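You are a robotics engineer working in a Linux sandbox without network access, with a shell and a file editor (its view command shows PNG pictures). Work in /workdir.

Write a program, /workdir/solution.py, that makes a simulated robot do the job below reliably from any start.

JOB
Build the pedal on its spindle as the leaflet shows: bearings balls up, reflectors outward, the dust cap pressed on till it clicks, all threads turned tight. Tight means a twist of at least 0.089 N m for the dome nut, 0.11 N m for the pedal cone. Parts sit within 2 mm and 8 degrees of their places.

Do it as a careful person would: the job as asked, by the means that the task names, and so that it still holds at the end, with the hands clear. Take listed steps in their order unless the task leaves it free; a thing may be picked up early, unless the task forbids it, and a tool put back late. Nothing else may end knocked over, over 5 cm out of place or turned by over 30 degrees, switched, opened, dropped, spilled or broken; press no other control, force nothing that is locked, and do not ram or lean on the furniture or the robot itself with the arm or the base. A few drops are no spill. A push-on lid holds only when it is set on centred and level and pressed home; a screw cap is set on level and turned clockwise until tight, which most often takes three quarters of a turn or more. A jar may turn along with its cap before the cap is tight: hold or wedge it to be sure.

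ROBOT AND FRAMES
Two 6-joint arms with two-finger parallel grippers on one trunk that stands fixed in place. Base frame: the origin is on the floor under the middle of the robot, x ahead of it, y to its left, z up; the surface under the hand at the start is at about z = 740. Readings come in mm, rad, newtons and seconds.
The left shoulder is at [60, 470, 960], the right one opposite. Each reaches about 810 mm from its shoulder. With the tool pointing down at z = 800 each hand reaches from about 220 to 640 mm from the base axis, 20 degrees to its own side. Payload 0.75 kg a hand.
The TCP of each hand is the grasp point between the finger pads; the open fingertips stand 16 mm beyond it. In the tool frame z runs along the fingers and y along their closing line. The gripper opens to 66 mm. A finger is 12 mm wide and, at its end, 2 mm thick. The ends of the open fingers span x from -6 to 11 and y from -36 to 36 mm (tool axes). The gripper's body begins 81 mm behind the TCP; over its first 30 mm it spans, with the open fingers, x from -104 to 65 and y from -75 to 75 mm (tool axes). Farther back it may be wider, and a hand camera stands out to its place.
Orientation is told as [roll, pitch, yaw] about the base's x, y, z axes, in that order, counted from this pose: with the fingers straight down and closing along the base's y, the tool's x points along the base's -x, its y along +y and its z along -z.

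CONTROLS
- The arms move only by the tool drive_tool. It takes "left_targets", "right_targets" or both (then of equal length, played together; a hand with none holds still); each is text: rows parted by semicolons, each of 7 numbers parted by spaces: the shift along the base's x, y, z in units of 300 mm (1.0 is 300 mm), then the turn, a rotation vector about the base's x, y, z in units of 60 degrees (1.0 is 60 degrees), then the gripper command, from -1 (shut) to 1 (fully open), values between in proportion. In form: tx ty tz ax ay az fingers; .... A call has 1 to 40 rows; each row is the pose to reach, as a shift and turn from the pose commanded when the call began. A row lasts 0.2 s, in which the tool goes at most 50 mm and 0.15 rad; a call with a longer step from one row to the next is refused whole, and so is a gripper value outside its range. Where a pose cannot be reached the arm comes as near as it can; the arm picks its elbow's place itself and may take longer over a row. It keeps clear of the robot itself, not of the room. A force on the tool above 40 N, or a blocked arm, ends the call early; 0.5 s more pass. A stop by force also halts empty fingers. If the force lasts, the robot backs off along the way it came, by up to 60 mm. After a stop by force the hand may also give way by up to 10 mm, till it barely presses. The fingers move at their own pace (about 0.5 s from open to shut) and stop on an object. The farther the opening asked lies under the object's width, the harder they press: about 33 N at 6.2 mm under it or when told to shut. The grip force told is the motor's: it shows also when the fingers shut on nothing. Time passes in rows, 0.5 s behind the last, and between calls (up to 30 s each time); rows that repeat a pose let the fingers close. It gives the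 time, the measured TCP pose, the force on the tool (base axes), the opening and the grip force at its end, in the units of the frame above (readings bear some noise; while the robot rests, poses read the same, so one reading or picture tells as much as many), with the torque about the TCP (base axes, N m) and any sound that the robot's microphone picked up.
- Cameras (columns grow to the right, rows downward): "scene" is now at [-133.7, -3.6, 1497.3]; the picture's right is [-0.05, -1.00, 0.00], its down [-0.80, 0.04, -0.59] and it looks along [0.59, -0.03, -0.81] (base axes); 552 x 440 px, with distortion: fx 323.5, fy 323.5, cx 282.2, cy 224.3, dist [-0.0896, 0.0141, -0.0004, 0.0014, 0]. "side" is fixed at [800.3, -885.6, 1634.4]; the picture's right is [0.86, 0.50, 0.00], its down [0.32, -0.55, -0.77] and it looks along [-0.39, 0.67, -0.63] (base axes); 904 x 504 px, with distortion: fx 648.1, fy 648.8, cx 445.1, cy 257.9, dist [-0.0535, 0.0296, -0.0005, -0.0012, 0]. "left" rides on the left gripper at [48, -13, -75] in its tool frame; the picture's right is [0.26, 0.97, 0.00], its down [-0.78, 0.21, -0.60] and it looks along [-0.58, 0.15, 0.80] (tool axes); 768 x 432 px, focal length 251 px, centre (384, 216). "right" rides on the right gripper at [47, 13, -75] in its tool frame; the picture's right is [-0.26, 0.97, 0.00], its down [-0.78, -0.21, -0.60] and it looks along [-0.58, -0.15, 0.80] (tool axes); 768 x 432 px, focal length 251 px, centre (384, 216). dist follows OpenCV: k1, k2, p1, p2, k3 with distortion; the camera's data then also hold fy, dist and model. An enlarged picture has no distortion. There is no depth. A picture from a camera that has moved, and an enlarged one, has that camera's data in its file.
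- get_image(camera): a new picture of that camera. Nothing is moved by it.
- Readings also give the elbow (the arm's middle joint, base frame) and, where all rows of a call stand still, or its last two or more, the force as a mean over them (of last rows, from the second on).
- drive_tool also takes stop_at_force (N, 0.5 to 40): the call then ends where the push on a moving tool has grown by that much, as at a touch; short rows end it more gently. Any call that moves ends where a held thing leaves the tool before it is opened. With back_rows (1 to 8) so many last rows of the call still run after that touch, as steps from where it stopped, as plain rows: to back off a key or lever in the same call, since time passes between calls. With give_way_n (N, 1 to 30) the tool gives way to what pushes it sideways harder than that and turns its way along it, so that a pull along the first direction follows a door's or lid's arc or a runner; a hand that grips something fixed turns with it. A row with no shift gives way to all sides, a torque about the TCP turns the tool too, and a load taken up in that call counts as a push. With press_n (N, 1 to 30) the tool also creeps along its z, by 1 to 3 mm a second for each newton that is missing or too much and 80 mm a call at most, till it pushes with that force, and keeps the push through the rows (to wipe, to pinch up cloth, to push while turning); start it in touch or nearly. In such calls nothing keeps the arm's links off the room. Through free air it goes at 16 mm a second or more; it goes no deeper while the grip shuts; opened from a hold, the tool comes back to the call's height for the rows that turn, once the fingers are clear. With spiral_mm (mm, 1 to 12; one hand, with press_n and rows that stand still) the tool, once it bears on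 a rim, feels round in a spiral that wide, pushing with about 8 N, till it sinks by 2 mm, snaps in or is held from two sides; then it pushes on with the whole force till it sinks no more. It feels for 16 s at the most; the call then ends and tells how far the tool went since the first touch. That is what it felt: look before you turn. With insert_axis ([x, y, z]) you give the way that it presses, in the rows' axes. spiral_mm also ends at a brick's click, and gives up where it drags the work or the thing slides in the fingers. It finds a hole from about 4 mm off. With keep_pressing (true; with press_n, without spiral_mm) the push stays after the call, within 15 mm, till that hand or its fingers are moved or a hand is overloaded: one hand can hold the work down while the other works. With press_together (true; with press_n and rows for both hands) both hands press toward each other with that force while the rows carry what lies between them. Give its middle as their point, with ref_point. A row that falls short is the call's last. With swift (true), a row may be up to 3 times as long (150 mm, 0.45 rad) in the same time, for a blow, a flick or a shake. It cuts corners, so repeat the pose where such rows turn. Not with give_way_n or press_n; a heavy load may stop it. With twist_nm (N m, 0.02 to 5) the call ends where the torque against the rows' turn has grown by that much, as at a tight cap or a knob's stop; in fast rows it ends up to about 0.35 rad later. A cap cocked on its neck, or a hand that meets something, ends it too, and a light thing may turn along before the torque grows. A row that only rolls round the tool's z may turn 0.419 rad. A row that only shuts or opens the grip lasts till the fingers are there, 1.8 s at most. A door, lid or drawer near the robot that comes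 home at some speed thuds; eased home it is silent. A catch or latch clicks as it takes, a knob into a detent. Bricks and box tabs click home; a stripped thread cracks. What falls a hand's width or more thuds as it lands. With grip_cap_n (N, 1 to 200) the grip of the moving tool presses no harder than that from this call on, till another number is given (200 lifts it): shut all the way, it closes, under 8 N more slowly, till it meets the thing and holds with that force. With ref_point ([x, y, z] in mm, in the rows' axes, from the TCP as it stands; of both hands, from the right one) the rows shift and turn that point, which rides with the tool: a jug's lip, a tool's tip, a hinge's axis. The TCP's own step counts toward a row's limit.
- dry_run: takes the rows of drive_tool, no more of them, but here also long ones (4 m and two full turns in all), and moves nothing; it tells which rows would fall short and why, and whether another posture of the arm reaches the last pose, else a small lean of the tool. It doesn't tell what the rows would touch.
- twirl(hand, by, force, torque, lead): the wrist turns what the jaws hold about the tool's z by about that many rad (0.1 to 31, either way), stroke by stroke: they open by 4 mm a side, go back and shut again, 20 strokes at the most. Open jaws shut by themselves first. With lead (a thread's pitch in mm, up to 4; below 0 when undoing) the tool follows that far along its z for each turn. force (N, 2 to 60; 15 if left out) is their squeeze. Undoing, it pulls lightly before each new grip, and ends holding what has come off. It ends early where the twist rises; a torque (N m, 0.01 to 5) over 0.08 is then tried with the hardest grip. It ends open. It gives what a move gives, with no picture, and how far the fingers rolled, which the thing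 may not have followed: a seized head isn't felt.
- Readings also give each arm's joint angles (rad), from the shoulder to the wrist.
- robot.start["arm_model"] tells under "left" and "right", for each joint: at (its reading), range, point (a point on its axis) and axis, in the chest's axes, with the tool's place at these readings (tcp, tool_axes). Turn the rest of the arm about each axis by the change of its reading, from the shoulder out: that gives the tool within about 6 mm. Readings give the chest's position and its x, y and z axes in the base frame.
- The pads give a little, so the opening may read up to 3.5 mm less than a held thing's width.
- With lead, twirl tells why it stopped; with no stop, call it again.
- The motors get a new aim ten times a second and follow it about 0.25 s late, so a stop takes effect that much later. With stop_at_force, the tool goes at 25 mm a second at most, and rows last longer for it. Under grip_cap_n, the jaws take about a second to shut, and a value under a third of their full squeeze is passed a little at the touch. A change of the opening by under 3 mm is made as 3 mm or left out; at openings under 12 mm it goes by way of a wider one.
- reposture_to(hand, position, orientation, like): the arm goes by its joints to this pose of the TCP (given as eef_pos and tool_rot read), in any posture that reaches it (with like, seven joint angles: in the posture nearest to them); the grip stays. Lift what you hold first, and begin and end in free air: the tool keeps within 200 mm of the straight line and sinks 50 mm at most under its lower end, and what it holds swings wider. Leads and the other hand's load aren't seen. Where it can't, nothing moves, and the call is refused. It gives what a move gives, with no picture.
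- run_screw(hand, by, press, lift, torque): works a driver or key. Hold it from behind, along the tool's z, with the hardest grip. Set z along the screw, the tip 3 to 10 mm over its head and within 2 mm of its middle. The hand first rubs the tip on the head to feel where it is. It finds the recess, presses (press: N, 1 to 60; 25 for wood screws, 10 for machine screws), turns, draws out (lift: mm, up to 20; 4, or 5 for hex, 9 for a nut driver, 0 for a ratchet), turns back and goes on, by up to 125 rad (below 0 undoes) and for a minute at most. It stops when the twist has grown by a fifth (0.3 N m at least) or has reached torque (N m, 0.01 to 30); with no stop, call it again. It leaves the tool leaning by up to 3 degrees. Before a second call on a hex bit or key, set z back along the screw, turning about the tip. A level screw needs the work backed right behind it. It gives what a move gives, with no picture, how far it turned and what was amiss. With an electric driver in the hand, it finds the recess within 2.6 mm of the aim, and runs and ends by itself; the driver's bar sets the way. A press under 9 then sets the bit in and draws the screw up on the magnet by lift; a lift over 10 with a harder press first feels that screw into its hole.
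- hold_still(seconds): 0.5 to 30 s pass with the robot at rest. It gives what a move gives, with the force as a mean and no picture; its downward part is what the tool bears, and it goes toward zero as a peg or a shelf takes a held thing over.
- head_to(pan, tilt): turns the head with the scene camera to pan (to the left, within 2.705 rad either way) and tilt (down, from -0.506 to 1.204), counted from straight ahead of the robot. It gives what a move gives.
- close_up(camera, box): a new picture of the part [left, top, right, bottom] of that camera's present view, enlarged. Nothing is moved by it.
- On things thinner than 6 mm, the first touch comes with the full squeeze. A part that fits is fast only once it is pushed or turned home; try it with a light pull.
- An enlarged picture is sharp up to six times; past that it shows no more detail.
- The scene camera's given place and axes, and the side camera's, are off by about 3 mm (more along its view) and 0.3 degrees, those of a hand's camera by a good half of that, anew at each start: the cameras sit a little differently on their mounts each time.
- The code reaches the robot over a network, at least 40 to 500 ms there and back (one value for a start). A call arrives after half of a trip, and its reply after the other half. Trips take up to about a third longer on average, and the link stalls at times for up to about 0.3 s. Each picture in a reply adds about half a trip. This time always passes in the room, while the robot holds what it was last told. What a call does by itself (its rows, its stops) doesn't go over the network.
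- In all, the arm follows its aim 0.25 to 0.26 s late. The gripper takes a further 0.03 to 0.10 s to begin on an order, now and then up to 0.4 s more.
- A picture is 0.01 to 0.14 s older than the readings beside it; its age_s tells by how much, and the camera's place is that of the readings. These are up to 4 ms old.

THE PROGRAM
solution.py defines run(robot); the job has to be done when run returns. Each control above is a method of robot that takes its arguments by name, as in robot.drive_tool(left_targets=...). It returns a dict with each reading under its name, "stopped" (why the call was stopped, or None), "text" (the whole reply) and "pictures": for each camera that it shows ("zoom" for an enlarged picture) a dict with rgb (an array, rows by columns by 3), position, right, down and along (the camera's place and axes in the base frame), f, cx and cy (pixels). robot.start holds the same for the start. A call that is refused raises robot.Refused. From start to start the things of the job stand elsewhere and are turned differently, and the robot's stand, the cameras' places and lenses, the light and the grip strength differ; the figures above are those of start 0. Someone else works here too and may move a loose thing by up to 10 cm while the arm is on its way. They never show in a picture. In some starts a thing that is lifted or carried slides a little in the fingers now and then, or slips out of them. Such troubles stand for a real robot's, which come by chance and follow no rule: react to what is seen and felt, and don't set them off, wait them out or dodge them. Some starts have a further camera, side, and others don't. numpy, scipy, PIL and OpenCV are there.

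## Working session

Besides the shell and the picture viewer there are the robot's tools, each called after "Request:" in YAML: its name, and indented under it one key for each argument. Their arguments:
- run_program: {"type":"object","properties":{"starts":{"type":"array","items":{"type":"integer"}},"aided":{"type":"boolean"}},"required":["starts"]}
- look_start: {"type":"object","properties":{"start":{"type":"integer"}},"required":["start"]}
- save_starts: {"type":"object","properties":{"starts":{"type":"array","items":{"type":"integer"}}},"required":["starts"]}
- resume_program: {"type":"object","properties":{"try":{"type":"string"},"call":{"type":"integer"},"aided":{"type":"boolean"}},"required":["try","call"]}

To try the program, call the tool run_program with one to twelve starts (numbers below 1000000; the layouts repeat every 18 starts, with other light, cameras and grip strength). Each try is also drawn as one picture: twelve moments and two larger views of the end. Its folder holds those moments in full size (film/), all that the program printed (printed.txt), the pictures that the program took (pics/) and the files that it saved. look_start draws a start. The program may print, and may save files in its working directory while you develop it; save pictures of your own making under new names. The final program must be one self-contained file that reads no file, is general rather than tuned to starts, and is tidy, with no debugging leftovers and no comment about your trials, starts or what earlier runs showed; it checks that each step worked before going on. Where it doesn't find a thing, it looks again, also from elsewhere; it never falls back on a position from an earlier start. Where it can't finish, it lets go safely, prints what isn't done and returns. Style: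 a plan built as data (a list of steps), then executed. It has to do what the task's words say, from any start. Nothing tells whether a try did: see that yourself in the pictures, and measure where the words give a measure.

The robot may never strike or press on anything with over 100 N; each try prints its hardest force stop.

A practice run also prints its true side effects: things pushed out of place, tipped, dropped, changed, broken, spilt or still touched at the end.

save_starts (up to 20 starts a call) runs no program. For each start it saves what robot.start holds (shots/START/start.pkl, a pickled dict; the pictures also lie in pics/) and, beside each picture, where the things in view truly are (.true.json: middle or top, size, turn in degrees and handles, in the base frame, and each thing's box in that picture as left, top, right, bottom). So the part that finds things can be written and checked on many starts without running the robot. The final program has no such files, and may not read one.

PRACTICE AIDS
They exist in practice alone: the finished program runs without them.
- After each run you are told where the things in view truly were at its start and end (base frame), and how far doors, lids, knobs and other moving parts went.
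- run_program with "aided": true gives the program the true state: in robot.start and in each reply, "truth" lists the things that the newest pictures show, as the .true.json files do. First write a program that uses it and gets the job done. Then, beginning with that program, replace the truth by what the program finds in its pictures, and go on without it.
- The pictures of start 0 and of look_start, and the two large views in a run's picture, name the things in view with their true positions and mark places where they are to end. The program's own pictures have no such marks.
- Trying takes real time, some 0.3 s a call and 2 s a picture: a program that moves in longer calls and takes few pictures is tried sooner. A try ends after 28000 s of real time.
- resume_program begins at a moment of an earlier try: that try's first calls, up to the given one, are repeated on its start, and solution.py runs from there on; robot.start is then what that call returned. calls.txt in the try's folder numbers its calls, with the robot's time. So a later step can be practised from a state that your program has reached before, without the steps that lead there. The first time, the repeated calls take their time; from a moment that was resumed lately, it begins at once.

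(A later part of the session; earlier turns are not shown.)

Request:
run_program:
  starts: [142,143,144,145,146,148,149,151,154,155,157,159]
  aided: true

```text
start 142: the program ran to its end; ended at 1642 s after 1329 calls; force stops 0; side effects: none; picture: runs/047_start142/film.png
truly, at the start (base frame, mm): pedal spindle middle [390.0, -68.0, 805.0], turned -143.0 degrees; blue seal middle [256.0, -224.0, 758.0], turned -92.0 degrees; pedal bearing middle [254.0, -281.0, 760.0], turned -92.0 degrees; studded end plate middle [435.0, 170.0, 789.0], turned 159.0 degrees; pedal barrel middle [350.0, 194.0, 782.0], turned -119.0 degrees; rubber tread block middle [322.0, 148.0, 782.0], turned -51.0 degrees; amber reflector middle [368.0, -366.0, 779.0], turned -92.0 degrees; rubber tread block middle [420.0, 112.0, 782.0], turned 42.0 degrees; amber reflector middle [366.0, -414.0, 779.0], turned -92.0 degrees; outer end plate middle [308.0, 254.0, 762.0], turned -95.0 degrees; pedal washer middle [252.0, -341.0, 759.0], turned -92.0 degrees; pedal washer middle [249.0, -396.0, 759.0], turned -92.0 degrees; pedal bearing middle [311.0, -339.0, 760.0], turned -92.0 degrees; dome nut middle [324.0, -306.0, 756.0], turned 162.0 degrees; dome nut middle [301.0, -232.0, 756.0], turned -118.0 degrees; pedal cone middle [345.0, -444.0, 753.0], turned 34.0 degrees
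truly, at the end (base frame, mm): pedal spindle middle [309.0, -32.0, 805.0], turned -143.0 degrees; blue seal middle [309.0, -32.0, 775.0], turned -143.0 degrees; pedal bearing middle [309.0, -33.0, 780.0], turned -114.0 degrees; studded end plate middle [309.0, -33.0, 822.0], turned -144.0 degrees; pedal barrel middle [309.0, -33.0, 818.0], turned 149.0 degrees; rubber tread block middle [336.0, -13.0, 818.0], turned 37.0 degrees; amber reflector middle [275.0, -58.0, 821.0], turned -144.0 degrees; rubber tread block middle [282.0, -52.0, 818.0], turned -144.0 degrees; amber reflector middle [342.0, -8.0, 821.0], turned -144.0 degrees; outer end plate middle [309.0, -33.0, 855.0], turned 36.0 degrees; pedal washer middle [283.0, -52.0, 855.0], turned -80.0 degrees; pedal washer middle [335.0, -14.0, 855.0], turned -138.0 degrees; pedal bearing middle [309.0, -32.0, 858.0], turned -114.0 degrees; dome nut middle [283.0, -52.0, 862.0], turned 118.0 degrees; dome nut middle [335.0, -14.0, 863.0], turned -6.0 degrees; pedal cone middle [309.0, -32.0, 865.0], turned -139.0 degrees
screw on the first dome nut: the dome nut is not where it was
The pedal is built.

start 143: the program ran to its end; ended at 1744 s after 1186 calls; force stops 0; side effects: none; picture: runs/047_start143/film.png
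truly, at the start (base frame, mm): pedal spindle middle [411.0, 19.0, 805.0], turned -103.0 degrees; blue seal middle [468.0, -122.0, 758.0], turned -78.0 degrees; pedal bearing middle [480.0, -178.0, 760.0], turned -78.0 degrees; studded end plate middle [592.0, 142.0, 780.0], turned 81.0 degrees; pedal barrel middle [403.0, 226.0, 782.0], turned 11.0 degrees; rubber tread block middle [450.0, 260.0, 782.0], turned -109.0 degrees; amber reflector middle [610.0, -233.0, 779.0], turned -78.0 degrees; rubber tread block middle [467.0, 202.0, 782.0], turned 164.0 degrees; amber reflector middle [620.0, -280.0, 779.0], turned -78.0 degrees; outer end plate middle [393.0, 330.0, 762.0], turned -79.0 degrees; pedal washer middle [492.0, -237.0, 759.0], turned -78.0 degrees; pedal washer middle [503.0, -291.0, 759.0], turned -78.0 degrees; pedal bearing middle [548.0, -220.0, 760.0], turned -78.0 degrees; dome nut middle [600.0, -190.0, 756.0], turned 49.0 degrees; dome nut middle [521.0, -129.0, 756.0], turned 49.0 degrees; pedal cone middle [512.0, -333.0, 753.0], turned -125.0 degrees
truly, at the end (base frame, mm): pedal spindle middle [360.0, -33.0, 805.0], turned -105.0 degrees; blue seal middle [360.0, -33.0, 775.0], turned -74.0 degrees; pedal bearing middle [360.0, -33.0, 780.0], turned -46.0 degrees; studded end plate middle [360.0, -34.0, 822.0], turned 74.0 degrees; pedal barrel middle [360.0, -33.0, 818.0], turned -62.0 degrees; rubber tread block middle [369.0, -2.0, 818.0], turned 75.0 degrees; amber reflector middle [348.0, -73.0, 821.0], turned 75.0 degrees; rubber tread block middle [351.0, -65.0, 818.0], turned -104.0 degrees; amber reflector middle [371.0, 6.0, 821.0], turned -106.0 degrees; outer end plate middle [360.0, -34.0, 855.0], turned 73.0 degrees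; pedal washer middle [351.0, -65.0, 855.0], turned -49.0 degrees; pedal washer middle [369.0, -3.0, 855.0], turned -78.0 degrees; pedal bearing middle [360.0, -33.0, 857.0], turned -48.0 degrees; dome nut middle [369.0, -3.0, 863.0], turned 173.0 degrees; dome nut middle [351.0, -64.0, 862.0], turned 65.0 degrees; pedal cone middle [360.0, -33.0, 865.0], turned 38.0 degrees
The pedal is built.

start 144: the program ran to its end; ended at 1449 s after 1188 calls; force stops 0; side effects: none; picture: runs/047_start144/film.png
truly, at the start (base frame, mm): pedal spindle middle [371.0, -68.0, 805.0], turned -86.0 degrees; blue seal middle [313.0, -188.0, 758.0], turned -95.0 degrees; pedal bearing middle [308.0, -245.0, 760.0], turned -95.0 degrees; studded end plate middle [484.0, 87.0, 789.0], turned -7.0 degrees; pedal barrel middle [431.0, 136.0, 782.0], turned 151.0 degrees; rubber tread block middle [378.0, 132.0, 782.0], turned 58.0 degrees; amber reflector middle [418.0, -334.0, 779.0], turned -95.0 degrees; rubber tread block middle [484.0, 163.0, 782.0], turned -27.0 degrees; amber reflector middle [413.0, -382.0, 779.0], turned -95.0 degrees; outer end plate middle [379.0, 280.0, 762.0], turned -99.0 degrees; pedal washer middle [303.0, -305.0, 759.0], turned -95.0 degrees; pedal washer middle [298.0, -359.0, 759.0], turned -95.0 degrees; pedal bearing middle [362.0, -305.0, 760.0], turned -95.0 degrees; dome nut middle [369.0, -272.0, 756.0], turned -50.0 degrees; dome nut middle [376.0, -228.0, 756.0], turned -180.0 degrees; pedal cone middle [358.0, -175.0, 753.0], turned 104.0 degrees
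truly, at the end (base frame, mm): pedal spindle middle [295.0, -7.0, 805.0], turned -86.0 degrees; blue seal middle [295.0, -7.0, 775.0], turned -25.0 degrees; pedal bearing middle [295.0, -7.0, 780.0], turned -25.0 degrees; studded end plate middle [295.0, -8.0, 822.0], turned -87.0 degrees; pedal barrel middle [296.0, -7.0, 818.0], turned 123.0 degrees; rubber tread block middle [297.0, -41.0, 818.0], turned -88.0 degrees; amber reflector middle [297.0, -49.0, 821.0], turned -89.0 degrees; rubber tread block middle [294.0, 25.0, 818.0], turned 94.0 degrees; amber reflector middle [293.0, 33.0, 821.0], turned -86.0 degrees; outer end plate middle [296.0, -7.0, 855.0], turned -87.0 degrees; pedal washer middle [297.0, -39.0, 855.0], turned -113.0 degrees; pedal washer middle [294.0, 25.0, 855.0], turned 22.0 degrees; pedal bearing middle [296.0, -7.0, 858.0], turned -57.0 degrees; dome nut middle [297.0, -40.0, 863.0], turned 17.0 degrees; dome nut middle [294.0, 24.0, 863.0], turned -64.0 degrees; pedal cone middle [295.0, -7.0, 865.0], turned -69.0 degrees
The pedal is built.

start 145: the program ran to its end; ended at 1792 s after 1253 calls; force stops 1, the hardest at 40 N; side effects: none; picture: runs/047_start145/film.png
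truly, at the start (base frame, mm): pedal spindle middle [522.0, -14.0, 805.0], turned -58.0 degrees; blue seal middle [370.0, -141.0, 758.0], turned -102.0 degrees; pedal bearing middle [358.0, -197.0, 760.0], turned -102.0 degrees; studded end plate middle [642.0, 215.0, 785.0], turned -9.0 degrees; pedal barrel middle [528.0, 149.0, 782.0], turned -177.0 degrees; rubber tread block middle [509.0, 237.0, 782.0], turned 75.0 degrees; amber reflector middle [457.0, -298.0, 779.0], turned -102.0 degrees; rubber tread block middle [473.0, 177.0, 782.0], turned -170.0 degrees; amber reflector middle [447.0, -345.0, 779.0], turned -102.0 degrees; outer end plate middle [479.0, 298.0, 762.0], turned -104.0 degrees; pedal washer middle [346.0, -255.0, 759.0], turned -102.0 degrees; pedal washer middle [335.0, -309.0, 759.0], turned -102.0 degrees; pedal bearing middle [405.0, -262.0, 760.0], turned -102.0 degrees; dome nut middle [456.0, -229.0, 756.0], turned 90.0 degrees; dome nut middle [400.0, -203.0, 756.0], turned -46.0 degrees; pedal cone middle [310.0, -201.0, 744.0], turned -75.0 degrees
truly, at the end (base frame, mm): pedal spindle middle [329.0, 5.0, 805.0], turned -54.0 degrees; blue seal middle [329.0, 5.0, 775.0], turned -71.0 degrees; pedal bearing middle [329.0, 5.0, 780.0], turned -83.0 degrees; studded end plate middle [329.0, 5.0, 822.0], turned -54.0 degrees; pedal barrel middle [329.0, 5.0, 818.0], turned 159.0 degrees; rubber tread block middle [310.0, 31.0, 818.0], turned 126.0 degrees; amber reflector middle [353.0, -29.0, 821.0], turned -53.0 degrees; rubber tread block middle [348.0, -22.0, 818.0], turned -54.0 degrees; amber reflector middle [304.0, 38.0, 821.0], turned -56.0 degrees; outer end plate middle [329.0, 5.0, 855.0], turned -54.0 degrees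; pedal washer middle [347.0, -21.0, 855.0], turned -83.0 degrees; pedal washer middle [310.0, 30.0, 855.0], turned -47.0 degrees; pedal bearing middle [329.0, 5.0, 857.0], turned -83.0 degrees; dome nut middle [310.0, 30.0, 863.0], turned -141.0 degrees; dome nut middle [348.0, -21.0, 863.0], turned 79.0 degrees; pedal cone middle [329.0, 5.0, 865.0], turned 111.0 degrees
The pedal is built.

start 146: the program ran to its end; ended at 2182 s after 1548 calls; force stops 0; side effects: none; picture: runs/047_start146/film.png
truly, at the start (base frame, mm): pedal spindle middle [525.0, -39.0, 805.0], turned 69.0 degrees; blue seal middle [378.0, -158.0, 758.0], turned -101.0 degrees; pedal bearing middle [367.0, -214.0, 760.0], turned -101.0 degrees; studded end plate middle [614.0, 316.0, 791.0], turned 103.0 degrees; pedal barrel middle [532.0, 225.0, 782.0], turned -135.0 degrees; rubber tread block middle [571.0, 128.0, 782.0], turned 143.0 degrees; amber reflector middle [467.0, -315.0, 779.0], turned -101.0 degrees; rubber tread block middle [527.0, 164.0, 782.0], turned -44.0 degrees; amber reflector middle [458.0, -362.0, 779.0], turned -101.0 degrees; outer end plate middle [503.0, 286.0, 762.0], turned -106.0 degrees; pedal washer middle [356.0, -273.0, 759.0], turned -101.0 degrees; pedal washer middle [346.0, -327.0, 759.0], turned -101.0 degrees; pedal bearing middle [415.0, -279.0, 760.0], turned -101.0 degrees; dome nut middle [461.0, -233.0, 756.0], turned 105.0 degrees; dome nut middle [493.0, -278.0, 756.0], turned 17.0 degrees; pedal cone middle [301.0, -326.0, 750.0], turned 81.0 degrees
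truly, at the end (base frame, mm): pedal spindle middle [313.0, -8.0, 805.0], turned 66.0 degrees; blue seal middle [313.0, -8.0, 775.0], turned -82.0 degrees; pedal bearing middle [313.0, -8.0, 780.0], turned -82.0 degrees; studded end plate middle [313.0, -8.0, 822.0], turned 65.0 degrees; pedal barrel middle [313.0, -8.0, 818.0], turned -161.0 degrees; rubber tread block middle [327.0, 22.0, 818.0], turned 65.0 degrees; amber reflector middle [331.0, 29.0, 821.0], turned -115.0 degrees; rubber tread block middle [299.0, -38.0, 818.0], turned -116.0 degrees; amber reflector middle [295.0, -45.0, 821.0], turned -116.0 degrees; outer end plate middle [313.0, -8.0, 855.0], turned -115.0 degrees; pedal washer middle [326.0, 21.0, 855.0], turned -92.0 degrees; pedal washer middle [299.0, -38.0, 855.0], turned -122.0 degrees; pedal bearing middle [313.0, -8.0, 857.0], turned -58.0 degrees; dome nut middle [326.0, 21.0, 863.0], turned -117.0 degrees; dome nut middle [299.0, -37.0, 863.0], turned 97.0 degrees; pedal cone middle [313.0, -8.0, 865.0], turned 103.0 degrees
fit the outer plate: stopped in row 5 (left hand): the held thing left the tool; the commanded pose is now the measured one
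screw on the cone: the cone would not turn tight
press on the dust cap: the dust cap is not where it was
The pedal is built.

start 148: the program ran to its end; ended at 1824 s after 1395 calls; force stops 0; side effects: none; picture: runs/047_start148/film.png
truly, at the start (base frame, mm): pedal spindle middle [434.0, -35.0, 805.0], turned 154.0 degrees; blue seal middle [324.0, -164.0, 758.0], turned -88.0 degrees; pedal bearing middle [326.0, -221.0, 760.0], turned -88.0 degrees; studded end plate middle [518.0, 292.0, 785.0], turned 149.0 degrees; pedal barrel middle [387.0, 261.0, 782.0], turned 116.0 degrees; rubber tread block middle [377.0, 174.0, 782.0], turned -156.0 degrees; amber reflector middle [446.0, -296.0, 779.0], turned -88.0 degrees; rubber tread block middle [334.0, 132.0, 782.0], turned -90.0 degrees; amber reflector middle [448.0, -344.0, 779.0], turned -88.0 degrees; outer end plate middle [335.0, 289.0, 762.0], turned -90.0 degrees; pedal washer middle [328.0, -281.0, 759.0], turned -88.0 degrees; pedal washer middle [330.0, -336.0, 759.0], turned -88.0 degrees; pedal bearing middle [387.0, -274.0, 760.0], turned -88.0 degrees; dome nut middle [460.0, -244.0, 756.0], turned 164.0 degrees; dome nut middle [358.0, -178.0, 756.0], turned 33.0 degrees; pedal cone middle [296.0, -386.0, 750.0], turned -67.0 degrees
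truly, at the end (base frame, mm): pedal spindle middle [328.0, 8.0, 805.0], turned 153.0 degrees; blue seal middle [328.0, 8.0, 775.0], turned -85.0 degrees; pedal bearing middle [328.0, 8.0, 780.0], turned -57.0 degrees; studded end plate middle [328.0, 8.0, 822.0], turned 154.0 degrees; pedal barrel middle [328.0, 8.0, 818.0], turned 87.0 degrees; rubber tread block middle [358.0, -6.0, 818.0], turned -26.0 degrees; amber reflector middle [291.0, 26.0, 821.0], turned -24.0 degrees; rubber tread block middle [298.0, 22.0, 818.0], turned 157.0 degrees; amber reflector middle [365.0, -10.0, 821.0], turned 153.0 degrees; outer end plate middle [328.0, 8.0, 855.0], turned 154.0 degrees; pedal washer middle [299.0, 22.0, 855.0], turned -52.0 degrees; pedal washer middle [357.0, -6.0, 855.0], turned 32.0 degrees; pedal bearing middle [328.0, 8.0, 857.0], turned -56.0 degrees; dome nut middle [357.0, -6.0, 863.0], turned -96.0 degrees; dome nut middle [299.0, 22.0, 862.0], turned 22.0 degrees; pedal cone middle [328.0, 8.0, 865.0], turned 51.0 degrees
The pedal is built.

start 149: the program ran to its end; ended at 2974 s after 1682 calls; force stops 0; side effects: none; picture: runs/047_start149/film.png
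truly, at the start (base frame, mm): pedal spindle middle [477.0, 121.0, 805.0], turned -22.0 degrees; blue seal middle [467.0, -68.0, 758.0], turned -77.0 degrees; pedal bearing middle [480.0, -123.0, 760.0], turned -77.0 degrees; studded end plate middle [584.0, 470.0, 785.0], turned 47.0 degrees; pedal barrel middle [491.0, 278.0, 782.0], turned 11.0 degrees; rubber tread block middle [499.0, 322.0, 782.0], turned -117.0 degrees; amber reflector middle [612.0, -175.0, 779.0], turned -77.0 degrees; rubber tread block middle [464.0, 371.0, 782.0], turned 103.0 degrees; amber reflector middle [623.0, -221.0, 779.0], turned -77.0 degrees; outer end plate middle [411.0, 428.0, 762.0], turned -81.0 degrees; pedal washer middle [494.0, -182.0, 759.0], turned -77.0 degrees; pedal washer middle [506.0, -235.0, 759.0], turned -77.0 degrees; pedal bearing middle [550.0, -163.0, 760.0], turned -77.0 degrees; dome nut middle [579.0, -138.0, 756.0], turned -100.0 degrees; dome nut middle [522.0, -92.0, 756.0], turned 27.0 degrees; pedal cone middle [608.0, -269.0, 750.0], turned 7.0 degrees
truly, at the end (base frame, mm): pedal spindle middle [432.0, 103.0, 805.0], turned -23.0 degrees; blue seal middle [432.0, 103.0, 775.0], turned -117.0 degrees; pedal bearing middle [432.0, 103.0, 780.0], turned -26.0 degrees; studded end plate middle [431.0, 104.0, 822.0], turned -24.0 degrees; pedal barrel middle [432.0, 103.0, 818.0], turned -16.0 degrees; rubber tread block middle [401.0, 117.0, 818.0], turned 156.0 degrees; amber reflector middle [469.0, 86.0, 821.0], turned -27.0 degrees; rubber tread block middle [461.0, 90.0, 818.0], turned -27.0 degrees; amber reflector middle [394.0, 120.0, 821.0], turned -23.0 degrees; outer end plate middle [432.0, 104.0, 855.0], turned -25.0 degrees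; pedal washer middle [461.0, 91.0, 855.0], turned 29.0 degrees; pedal washer middle [402.0, 117.0, 855.0], turned -126.0 degrees; pedal bearing middle [432.0, 103.0, 857.0], turned -83.0 degrees; dome nut middle [402.0, 117.0, 862.0], turned 60.0 degrees; dome nut middle [461.0, 91.0, 863.0], turned 110.0 degrees; pedal cone middle [432.0, 103.0, 865.0], turned -73.0 degrees
screw on the cone: the cone would not turn tight
The pedal is built.

start 151: the program ran to its end; ended at 1643 s after 1257 calls; force stops 0; side effects: none; picture: runs/047_start151/film.png
truly, at the start (base frame, mm): pedal spindle middle [443.0, 10.0, 805.0], turned -102.0 degrees; blue seal middle [403.0, -135.0, 758.0], turned -87.0 degrees; pedal bearing middle [406.0, -192.0, 760.0], turned -87.0 degrees; studded end plate middle [605.0, 296.0, 749.0], turned -80.0 degrees; pedal barrel middle [453.0, 211.0, 782.0], turned 36.0 degrees; rubber tread block middle [450.0, 271.0, 782.0], turned -88.0 degrees; amber reflector middle [526.0, -266.0, 779.0], turned -87.0 degrees; rubber tread block middle [447.0, 159.0, 782.0], turned 27.0 degrees; amber reflector middle [529.0, -314.0, 779.0], turned -87.0 degrees; outer end plate middle [400.0, 314.0, 762.0], turned -90.0 degrees; pedal washer middle [408.0, -252.0, 759.0], turned -87.0 degrees; pedal washer middle [411.0, -307.0, 759.0], turned -87.0 degrees; pedal bearing middle [467.0, -244.0, 760.0], turned -87.0 degrees; dome nut middle [521.0, -227.0, 756.0], turned -28.0 degrees; dome nut middle [470.0, -126.0, 756.0], turned -26.0 degrees; pedal cone middle [546.0, -354.0, 749.0], turned -13.0 degrees
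truly, at the end (base frame, mm): pedal spindle middle [294.0, 0.0, 805.0], turned -109.0 degrees; blue seal middle [294.0, 0.0, 775.0], turned -80.0 degrees; pedal bearing middle [294.0, 0.0, 780.0], turned -48.0 degrees; studded end plate middle [294.0, -1.0, 822.0], turned 70.0 degrees; pedal barrel middle [294.0, 0.0, 818.0], turned 11.0 degrees; rubber tread block middle [283.0, -32.0, 818.0], turned -113.0 degrees; amber reflector middle [279.0, -39.0, 821.0], turned -113.0 degrees; rubber tread block middle [306.0, 30.0, 818.0], turned 68.0 degrees; amber reflector middle [309.0, 38.0, 821.0], turned -112.0 degrees; outer end plate middle [294.0, 0.0, 855.0], turned -110.0 degrees; pedal washer middle [283.0, -30.0, 855.0], turned -53.0 degrees; pedal washer middle [305.0, 30.0, 855.0], turned -53.0 degrees; pedal bearing middle [294.0, 0.0, 857.0], turned -49.0 degrees; dome nut middle [283.0, -31.0, 863.0], turned 82.0 degrees; dome nut middle [305.0, 29.0, 863.0], turned -15.0 degrees; pedal cone middle [294.0, 0.0, 865.0], turned -179.0 degrees
The pedal is built.

start 154: the program ran to its end; ended at 1611 s after 1227 calls; force stops 0; side effects: none; picture: runs/047_start154/film.png
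truly, at the start (base frame, mm): pedal spindle middle [436.0, 25.0, 805.0], turned -171.0 degrees; blue seal middle [356.0, -117.0, 758.0], turned -90.0 degrees; pedal bearing middle [356.0, -174.0, 760.0], turned -90.0 degrees; studded end plate middle [526.0, 374.0, 788.0], turned -23.0 degrees; pedal barrel middle [452.0, 294.0, 782.0], turned 147.0 degrees; rubber tread block middle [378.0, 271.0, 782.0], turned 97.0 degrees; amber reflector middle [473.0, -254.0, 779.0], turned -90.0 degrees; rubber tread block middle [429.0, 225.0, 782.0], turned 36.0 degrees; amber reflector middle [473.0, -302.0, 779.0], turned -90.0 degrees; outer end plate middle [368.0, 360.0, 762.0], turned -83.0 degrees; pedal washer middle [356.0, -234.0, 759.0], turned -90.0 degrees; pedal washer middle [356.0, -289.0, 759.0], turned -90.0 degrees; pedal bearing middle [415.0, -229.0, 760.0], turned -90.0 degrees; dome nut middle [462.0, -111.0, 756.0], turned -48.0 degrees; dome nut middle [415.0, -167.0, 756.0], turned -90.0 degrees; pedal cone middle [426.0, -297.0, 753.0], turned 16.0 degrees
truly, at the end (base frame, mm): pedal spindle middle [341.0, -8.0, 805.0], turned -172.0 degrees; blue seal middle [341.0, -8.0, 775.0], turned -83.0 degrees; pedal bearing middle [341.0, -8.0, 780.0], turned -83.0 degrees; studded end plate middle [340.0, -8.0, 822.0], turned -171.0 degrees; pedal barrel middle [341.0, -8.0, 818.0], turned 148.0 degrees; rubber tread block middle [308.0, -13.0, 818.0], turned -170.0 degrees; amber reflector middle [299.0, -14.0, 821.0], turned -170.0 degrees; rubber tread block middle [373.0, -3.0, 818.0], turned 9.0 degrees; amber reflector middle [381.0, -2.0, 821.0], turned -171.0 degrees; outer end plate middle [340.0, -8.0, 855.0], turned -172.0 degrees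; pedal washer middle [308.0, -13.0, 855.0], turned -81.0 degrees; pedal washer middle [372.0, -3.0, 855.0], turned 40.0 degrees; pedal bearing middle [340.0, -8.0, 858.0], turned -53.0 degrees; dome nut middle [309.0, -13.0, 863.0], turned 41.0 degrees; dome nut middle [372.0, -3.0, 863.0], turned 16.0 degrees; pedal cone middle [341.0, -8.0, 865.0], turned -154.0 degrees
The pedal is built.

start 155: the program ran to its end; ended at 2155 s after 1713 calls; force stops 1, the hardest at 40 N; side effects: none; picture: runs/047_start155/film.png
truly, at the start (base frame, mm): pedal spindle middle [419.0, 78.0, 805.0], turned 149.0 degrees; blue seal middle [334.0, -63.0, 758.0], turned -92.0 degrees; pedal bearing middle [332.0, -120.0, 760.0], turned -92.0 degrees; studded end plate middle [557.0, 352.0, 780.0], turned 87.0 degrees; pedal barrel middle [483.0, 235.0, 782.0], turned 73.0 degrees; rubber tread block middle [426.0, 345.0, 782.0], turned -78.0 degrees; amber reflector middle [446.0, -205.0, 779.0], turned -92.0 degrees; rubber tread block middle [415.0, 233.0, 782.0], turned 4.0 degrees; amber reflector middle [444.0, -253.0, 779.0], turned -92.0 degrees; outer end plate middle [372.0, 380.0, 762.0], turned -92.0 degrees; pedal washer middle [330.0, -180.0, 759.0], turned -92.0 degrees; pedal washer middle [328.0, -235.0, 759.0], turned -92.0 degrees; pedal bearing middle [389.0, -178.0, 760.0], turned -92.0 degrees; dome nut middle [467.0, -111.0, 756.0], turned -75.0 degrees; dome nut middle [406.0, -129.0, 756.0], turned 63.0 degrees; pedal cone middle [338.0, -286.0, 750.0], turned -4.0 degrees
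truly, at the end (base frame, mm): pedal spindle middle [309.0, 49.0, 805.0], turned 149.0 degrees; blue seal middle [309.0, 49.0, 775.0], turned -59.0 degrees; pedal bearing middle [309.0, 49.0, 780.0], turned -153.0 degrees; studded end plate middle [309.0, 49.0, 822.0], turned -31.0 degrees; pedal barrel middle [309.0, 50.0, 818.0], turned 47.0 degrees; rubber tread block middle [281.0, 66.0, 818.0], turned 149.0 degrees; amber reflector middle [274.0, 70.0, 821.0], turned 149.0 degrees; rubber tread block middle [337.0, 32.0, 818.0], turned -30.0 degrees; amber reflector middle [344.0, 28.0, 821.0], turned -31.0 degrees; outer end plate middle [309.0, 50.0, 855.0], turned 148.0 degrees; pedal washer middle [281.0, 66.0, 855.0], turned -7.0 degrees; pedal washer middle [337.0, 33.0, 855.0], turned 168.0 degrees; pedal bearing middle [310.0, 49.0, 858.0], turned -2.0 degrees; dome nut middle [337.0, 33.0, 863.0], turned -11.0 degrees; dome nut middle [282.0, 66.0, 863.0], turned 107.0 degrees; pedal cone middle [309.0, 49.0, 865.0], turned 139.0 degrees
The pedal is built.

start 157: the program ran to its end; ended at 2087 s after 1510 calls; force stops 5, the hardest at 40 N; side effects: none; picture: runs/047_start157/film.png
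truly, at the start (base frame, mm): pedal spindle middle [454.0, 6.0, 805.0], turned -137.0 degrees; blue seal middle [372.0, -154.0, 758.0], turned -88.0 degrees; pedal bearing middle [374.0, -211.0, 760.0], turned -88.0 degrees; studded end plate middle [551.0, 287.0, 785.0], turned -144.0 degrees; pedal barrel middle [369.0, 160.0, 782.0], turned 86.0 degrees; rubber tread block middle [432.0, 166.0, 782.0], turned 6.0 degrees; amber reflector middle [493.0, -288.0, 779.0], turned -88.0 degrees; rubber tread block middle [491.0, 162.0, 782.0], turned -2.0 degrees; amber reflector middle [494.0, -336.0, 779.0], turned -88.0 degrees; outer end plate middle [377.0, 300.0, 762.0], turned -88.0 degrees; pedal washer middle [375.0, -271.0, 759.0], turned -88.0 degrees; pedal washer middle [377.0, -326.0, 759.0], turned -88.0 degrees; pedal bearing middle [434.0, -265.0, 760.0], turned -88.0 degrees; dome nut middle [498.0, -254.0, 756.0], turned 27.0 degrees; dome nut middle [453.0, -218.0, 756.0], turned 127.0 degrees; pedal cone middle [509.0, -392.0, 744.0], turned -31.0 degrees
truly, at the end (base frame, mm): pedal spindle middle [329.0, -5.0, 805.0], turned -139.0 degrees; blue seal middle [329.0, -5.0, 775.0], turned -78.0 degrees; pedal bearing middle [328.0, -5.0, 780.0], turned -85.0 degrees; studded end plate middle [328.0, -5.0, 822.0], turned -140.0 degrees; pedal barrel middle [329.0, -5.0, 818.0], turned 69.0 degrees; rubber tread block middle [354.0, 16.0, 818.0], turned 40.0 degrees; amber reflector middle [296.0, -31.0, 821.0], turned -141.0 degrees; rubber tread block middle [303.0, -26.0, 818.0], turned -140.0 degrees; amber reflector middle [359.0, 21.0, 821.0], turned -140.0 degrees; outer end plate middle [328.0, -5.0, 855.0], turned -140.0 degrees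; pedal washer middle [304.0, -26.0, 855.0], turned -40.0 degrees; pedal washer middle [352.0, 16.0, 855.0], turned 41.0 degrees; pedal bearing middle [328.0, -5.0, 857.0], turned -53.0 degrees; dome nut middle [353.0, 15.0, 863.0], turned 84.0 degrees; dome nut middle [304.0, -26.0, 863.0], turned -123.0 degrees; pedal cone middle [329.0, -5.0, 865.0], turned -166.0 degrees
screw on the cone: the cone would not turn tight
The pedal is built.

start 159: the program ran to its end; ended at 1643 s after 1204 calls; force stops 1, the hardest at 42 N; side effects: none; picture: runs/047_start159/film.png
truly, at the start (base frame, mm): pedal spindle middle [347.0, 144.0, 805.0], turned 162.0 degrees; blue seal middle [300.0, -7.0, 758.0], turned -83.0 degrees; pedal bearing middle [307.0, -64.0, 760.0], turned -83.0 degrees; studded end plate middle [455.0, 235.0, 749.0], turned -133.0 degrees; pedal barrel middle [314.0, 356.0, 782.0], turned 128.0 degrees; rubber tread block middle [372.0, 407.0, 782.0], turned -64.0 degrees; amber reflector middle [433.0, -129.0, 779.0], turned -83.0 degrees; rubber tread block middle [319.0, 403.0, 782.0], turned 53.0 degrees; amber reflector middle [439.0, -176.0, 779.0], turned -83.0 degrees; outer end plate middle [246.0, 451.0, 762.0], turned -85.0 degrees; pedal washer middle [314.0, -123.0, 759.0], turned -83.0 degrees; pedal washer middle [321.0, -178.0, 759.0], turned -83.0 degrees; pedal bearing middle [372.0, -111.0, 760.0], turned -83.0 degrees; dome nut middle [428.0, 5.0, 756.0], turned 124.0 degrees; dome nut middle [445.0, -80.0, 756.0], turned 59.0 degrees; pedal cone middle [359.0, 19.0, 753.0], turned -177.0 degrees
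truly, at the end (base frame, mm): pedal spindle middle [347.0, 145.0, 805.0], turned 162.0 degrees; blue seal middle [347.0, 145.0, 775.0], turned -78.0 degrees; pedal bearing middle [347.0, 145.0, 780.0], turned -78.0 degrees; studded end plate middle [346.0, 145.0, 822.0], turned 161.0 degrees; pedal barrel middle [347.0, 144.0, 818.0], turned 108.0 degrees; rubber tread block middle [315.0, 155.0, 818.0], turned 161.0 degrees; amber reflector middle [307.0, 157.0, 821.0], turned 161.0 degrees; rubber tread block middle [377.0, 134.0, 818.0], turned -19.0 degrees; amber reflector middle [385.0, 132.0, 821.0], turned -19.0 degrees; outer end plate middle [347.0, 145.0, 855.0], turned 161.0 degrees; pedal washer middle [316.0, 155.0, 855.0], turned 142.0 degrees; pedal washer middle [377.0, 134.0, 855.0], turned 154.0 degrees; pedal bearing middle [347.0, 144.0, 857.0], turned -169.0 degrees; dome nut middle [376.0, 134.0, 863.0], turned -178.0 degrees; dome nut middle [316.0, 155.0, 863.0], turned -160.0 degrees; pedal cone middle [347.0, 145.0, 865.0], turned -17.0 degrees
fit the studded plate: the studded plate is not where it was
The pedal is built.
```

```bash
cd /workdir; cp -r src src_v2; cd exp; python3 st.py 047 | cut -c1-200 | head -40
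```

```text
047_start142 L16 1329 14 23 69 70 112 48 52 50 44 39 53 35 51 209 167 63 187 43 BUILT
    [667] screw on the first dome nut: the dome nut is not where it was
047_start143 L17 1186 15 21 68 72 67 57 43 55 47 38 41 33 37 185 187 53 122 45 BUILT
047_start144 L0 1188 13 24 72 70 93 49 46 48 34 60 58 32 30 155 212 54 95 43 BUILT
047_start145 L1 1253 14 74 78 73 67 58 50 69 73 42 57 37 46 136 172 67 95 45 BUILT
    [28] stopped in row 4 (left hand): the force on the tool passed its limit at 40 N 
    [77] stopped in row 1 (right hand): the held thing left the tool
047_start146 L2 1548 15 63 73 79 84 48 44 56 40 38 97 42 34 157 152 68 390 68 BUILT
    [556] stopped in row 5 (left hand): the held thing left the tool
    [556] TROUBLE stopped in row 5 (left hand): the held thing left the tool
    [556] fit the outer plate: stopped in row 5 (left hand): the held thing left the tool
    [1284] screw on the cone: the cone would not turn tight
    [1487] press on the dust cap: the dust cap is not where it was
047_start148 L4 1395 13 54 77 81 65 78 53 41 39 55 47 35 45 224 239 63 144 42 BUILT
    [25] stopped in row 7 (right hand): the held thing left the tool
047_start149 L5 1682 14 25 52 81 58 65 64 43 70 91 65 33 42 228 179 73 445 54 BUILT
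    [28] stopped in row 5 (left hand): the held thing left the tool
    BAD [89]   SEATED 0.5 from 0 seal 0.65 [0.3 0.1 0.3 2.0 0.1 0.0] TRUE [0 0 36] tilt 4 yaw -93
    [1368] screw on the cone: the cone would not turn tight
047_start151 L7 1257 14 47 70 77 96 65 48 55 37 47 52 36 31 139 240 63 95 45 BUILT
    [32] stopped in row 7 (left hand): the held thing left the tool
047_start154 L10 1227 12 44 66 64 83 70 53 49 55 47 56 35 60 173 152 56 111 41 BUILT
    [25] stopped in row 7 (left hand): the held thing left the tool
047_start155 L11 1713 14 43 96 79 74 55 47 42 48 78 59 42 41 183 544 58 162 48 BUILT
    [27] stopped in row 7 (left hand): the held thing left the tool
    [226] stopped in row 1 (right hand): the force on the tool passed its limit at 40 N 
047_start157 L13 1510 13 91 78 72 72 54 38 39 48 41 45 36 35 163 220 66 353 46 BUILT
    [26] stopped in row 7 (right hand): the held thing left the tool
    [49] stopped in row 4 (left hand): the force on the tool passed its limit at 40 N 
    [50] stopped in row 5 (left hand): the force on the tool passed its limit at 40 N 
    [74] stopped in row 5 (left hand): the force on the tool passed its limit at 40 N 
    [75] stopped in row 5 (left hand): the force on the tool passed its limit at 40 N 
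    [95] stopped in row 5 (left hand): the force on the tool passed its limit at 40 N 
    [957] stopped in row 22 (right hand): the held thing left the tool
    [957]   roll 0.86 q6 0.837 tw -0.01 0.0 stopped in row 22 (right hand): the held thing left the tool
    [1259] screw on the cone: the cone would not turn tight
047_start159 L15 1204 15 1 74 69 96 47 37 44 40 80 61 33 40 189 168 52 114 44 BUILT
    [84] stopped in row 1 (left hand): the force on the tool passed its limit at 42 N 
    [185] fit the studded plate: the studded plate is not where it was
```

View /workdir/runs/047_start146/film.png

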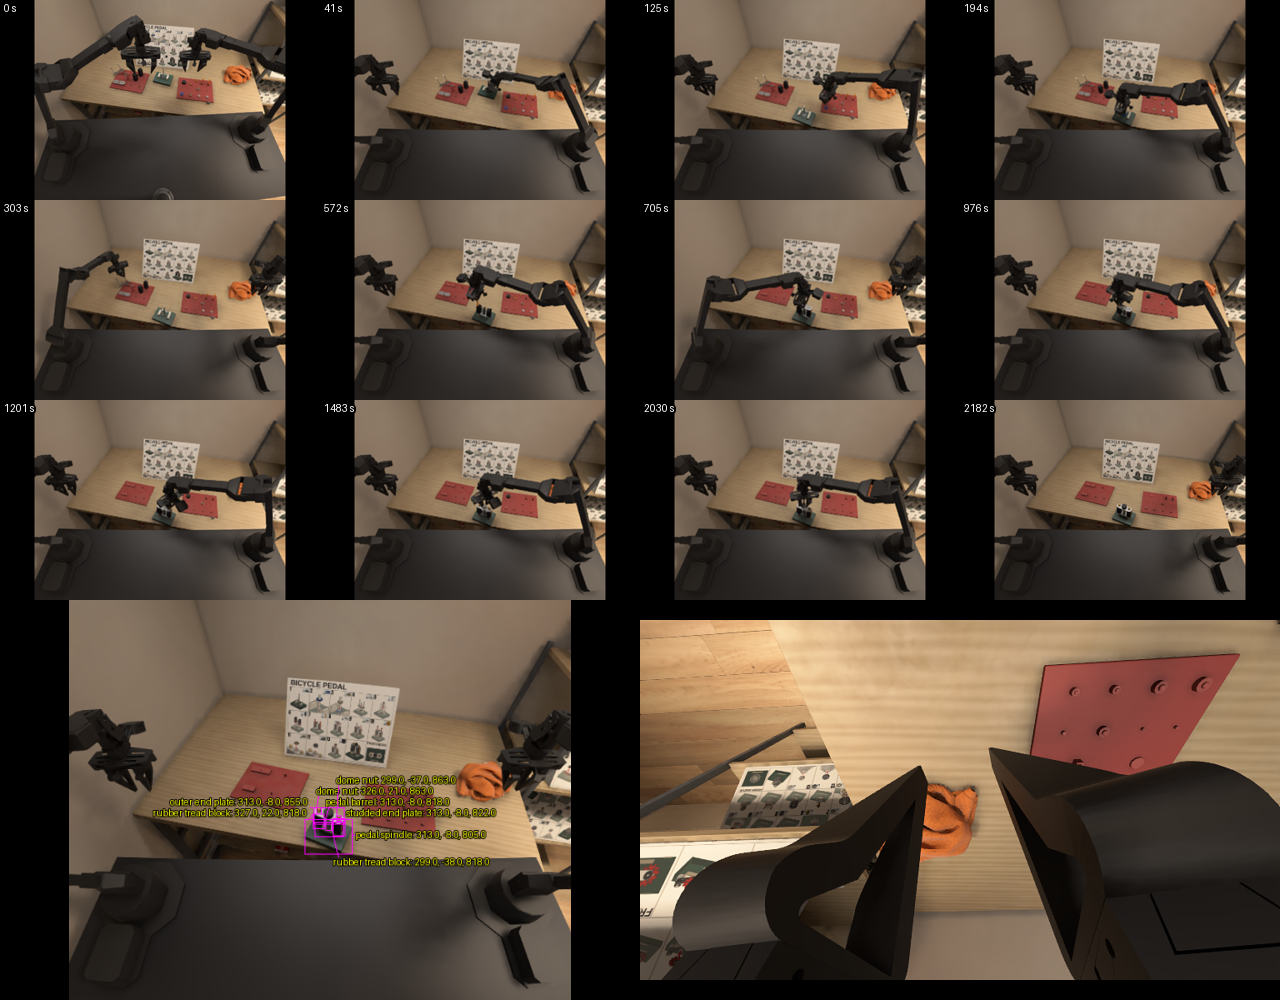

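```bash
cd /workdir && awk '/===== 14 /{f=1} /===== 15 /{f=0} f' runs/047_start155/say.txt | grep -vE "look|inhand|refit|bands|fingers" | cut -c1-110 | head -90
```

```text
[901] ===== 14 screw on the second dome nut real 2276 cpu 77
[901] PLAN dome nut: right w13.1 pitch0 pick lean0 az-34 put lean0 az180 at [338 31 856] final=True cost 1.1 c
[903]   travel [468 -114 833] miss [-1 1 -2 -0 -0 0] cpu 0.0
[906]   glide [-0.3 -0.1 1.3 -0.0 -0.1 0.1] F [2 2 4] 21.4
[908]   settle 0 [-0.1 -0.0 -0.4 0.1 -0.0 -0.4]
[909]   glide [0.0 0.6 -0.2 0.0 -0.1 0.1] F [2 2 5] 21.4
[917]   settle 6 [-0.8 -0.2 -2.1 0.2 -0.3 0.1]
[919]   glide [0.6 -0.0 1.1 0.1 -0.1 -0.1] F [-0 -0 -9] 12.1
[921]   travel [337 31 906] miss [0 1 -3 -0 0 0] cpu 0.0
[923]   >> off seat [0.8 -0.8 32.4 0.5 -1.1 -0.0] gates [7.0] TRUE [29 -18 155] tilt 1 yaw -61
[924]   glide [0.8 0.4 3.2 0.4 -0.2 0.0] F [-2 -4 3] 12.1
[927]   settle 3 [-0.0 0.5 1.4 0.3 -0.1 0.1]
[929]   >> off seat [-0.4 -0.5 8.3 -0.2 -0.9 -0.4] gates [7.0] TRUE [28 -17 131] tilt 0 yaw -61
[931]   settle 2 [0.3 -0.1 0.6 -0.0 -0.0 -0.0]
[933]   >> off seat [-0.1 0.7 8.5 0.4 -0.1 0.2] gates [7.0] TRUE [28 -16 131] tilt 1 yaw -60
[939]   settle 6 [-0.3 -1.1 -1.9 0.0 0.2 -0.2]
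[941]   >> off seat [-0.1 0.6 12.0 1.2 -2.0 -0.3] gates [7.0] TRUE [28 -16 134] tilt 2 yaw -59
[942]   settle 1 [0.3 -0.1 0.7 -0.4 0.3 -0.2]
[944]   >> off seat [-0.4 0.8 9.3 1.0 -0.3 0.5] gates [7.0] TRUE [28 -15 132] tilt 1 yaw -59
[948]   >> off seat [-0.7 0.2 5.4 0.6 -0.5 0.2] gates [7.0] TRUE [28 -16 128] tilt 0 yaw -59
[950]   roll 4.70 q6 2.588 tw -0.00 12.4 
[950]   stroke False turns 0.75 [-0.8 -0.7 4.6] TRUE [28 -16 128] tilt 1 yaw 32
[951]   settle 0 [-0.3 -0.7 -0.6 -0.2 0.1 -0.1]
[952]   roll -5.24 q6 -2.638 tw -0.04 20.1 
[960]   settle 6 [-0.4 -0.3 0.8 -0.2 0.4 0.2]
[963]   roll 5.24 q6 2.590 tw 0.03 12.4 
[963]   stroke False turns 1.58 [-0.6 -1.4 3.6] TRUE [28 -17 127] tilt 0 yaw 93
[965]   settle 1 [0.5 0.7 1.1 0.1 -0.1 0.1]
[966]   roll -5.24 q6 -2.637 tw -0.06 20.5 
[972]   settle 4 [-0.4 -0.4 0.0 -0.4 0.1 -0.1]
[975]   roll 5.25 q6 2.591 tw 0.01 12.4 
[975]   stroke False turns 2.41 [-0.7 -0.5 3.1] TRUE [28 -17 126] tilt 0 yaw 153
[976]   settle 0 [0.0 -0.1 0.6 -0.1 -0.1 -0.1]
[977]   roll -5.24 q6 -2.637 tw 0.03 20.5 
[980]   settle 1 [0.1 -0.1 -0.1 -0.1 0.2 0.1]
[983]   roll 5.25 q6 2.596 tw 0.06 12.4 
[983]   stroke False turns 3.25 [-0.9 -0.4 2.2] TRUE [28 -17 125] tilt 0 yaw -148
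[984]   settle 0 [-0.1 -0.3 0.6 -0.1 -0.0 0.1]
[985]   roll -5.24 q6 -2.628 tw 0.03 20.5 
[991]   settle 4 [0.3 0.1 0.5 0.1 0.2 -0.2]
[994]   roll 5.25 q6 2.591 tw 0.03 12.4 
[994]   stroke False turns 4.08 [-1.9 -0.1 2.3] TRUE [27 -17 125] tilt 1 yaw -88
[995]   settle 0 [-0.0 -0.1 0.5 -0.0 0.0 -0.1]
[996]   roll -5.24 q6 -2.633 tw -0.00 20.5 
[1000]   settle 2 [-0.4 -0.2 0.1 0.1 0.2 -0.1]
[1003]   roll 5.24 q6 2.593 tw 0.02 12.4 
[1003]   stroke False turns 4.91 [-1.5 -1.0 1.4] TRUE [27 -18 124] tilt 0 yaw -27
[1004]   settle 0 [-0.0 -0.1 0.6 -0.0 0.0 -0.1]
[1005]   roll -5.24 q6 -2.632 tw -0.01 20.5 
[1010]   settle 3 [0.2 -0.2 0.7 -0.4 0.4 -0.3]
[1013]   roll 0.86 q6 -1.797 tw 0.05 12.1 
[1014]   roll 0.86 q6 -0.939 tw 0.07 12.1 
[1015]   roll 0.86 q6 -0.079 tw 0.02 12.1 
[1016]   roll 0.86 q6 0.778 tw 0.03 12.1 
[1017]   roll 0.86 q6 1.638 tw 0.04 12.1 
[1018]   roll 0.86 q6 2.502 tw 0.02 12.1 
[1018]   stroke False turns 5.73 [-1.3 -0.7 0.8] TRUE [27 -18 123] tilt 1 yaw 38
[1019]   settle 0 [-0.2 0.3 0.5 0.1 0.0 0.1]
[1020]   roll -4.19 q6 -1.676 tw 0.04 20.1 
[1023]   settle 1 [0.1 0.4 0.6 0.1 0.0 0.3]
[1026]   roll 0.86 q6 -0.831 tw 0.01 12.1 
[1027]   roll 0.86 q6 0.021 tw 0.09 12.1 
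[1028]   roll 0.86 q6 0.889 tw 0.01 12.1 
[1028]   stroke False turns 6.14 [-4.8 -0.6 -0.4] TRUE [28 -16 123] tilt 0 yaw -72
[1030]   glide [0.3 0.8 0.2 0.1 -0.1 -0.0] F [1 0 -7] 20.1
[1031]   roll -3.14 q6 -2.238 tw 0.02 20.1 
[1034]   glide [0.3 -0.2 1.4 -0.0 0.0 -0.2] F [-3 -5 4] 20.1
[1043]   settle 7 [-0.0 0.1 0.1 0.5 -0.4 0.1]
[1046]   ! drive_tool stopped in row 3 (right hand): the torque grew by the amount asked; the commanded pose i
[1046]   roll 0.86 q6 -1.802 tw -0.02 12.1 stopped in row 3 (right hand): the torque grew by the amount asked;
[1046]   stroke True turns 6.16 [-1.0 -0.6 0.4] TRUE [27 -16 124] tilt 1 yaw -74
[1048]   roll 0.04 q6 -1.783 tw 0.23 12.4 
[1049]   roll 0.01 q6 -1.778 tw 0.17 12.4 
[1050]   roll 0.02 q6 -1.751 tw 0.16 12.4 
[1051]   roll 0.02 q6 -1.725 tw 0.09 12.4 
[1052]   roll 0.04 q6 -1.691 tw 0.07 12.4 
[1053]   roll 0.04 q6 -1.661 tw 0.24 12.4 
[1054]   roll 0.01 q6 -1.639 tw 0.14 12.4 
[1055]   roll 0.03 q6 -1.614 tw 0.17 12.4 
[1056]   roll 0.02 q6 -1.603 tw 0.29 12.4 
[1057]   roll 0.01 q6 -1.580 tw 0.13 12.4 
[1058]   roll 0.03 q6 -1.560 tw 0.28 12.4 
[1059]   roll 0.01 q6 -1.540 tw 0.14 12.4 
[1060]   roll 0.03 q6 -1.521 tw 0.28 12.4 
[1061]   roll 0.01 q6 -1.498 tw 0.13 12.4 
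[1061]   NOTE tighten False 0.13 TRUE [28 -17 122] tilt 0 yaw -89
[1062]   settle 0 [0.1 0.0 1.8 0.1 -0.0 -0.2]
[1063]   roll -1.05 q6 -2.539 tw -0.05 20.5 
[1067]   settle 2 [-0.1 0.7 0.4 -0.1 0.9 -0.0]
[1070]   ! drive_tool stopped in row 17 (right hand): the torque grew by the amount asked; the commanded pose 
```

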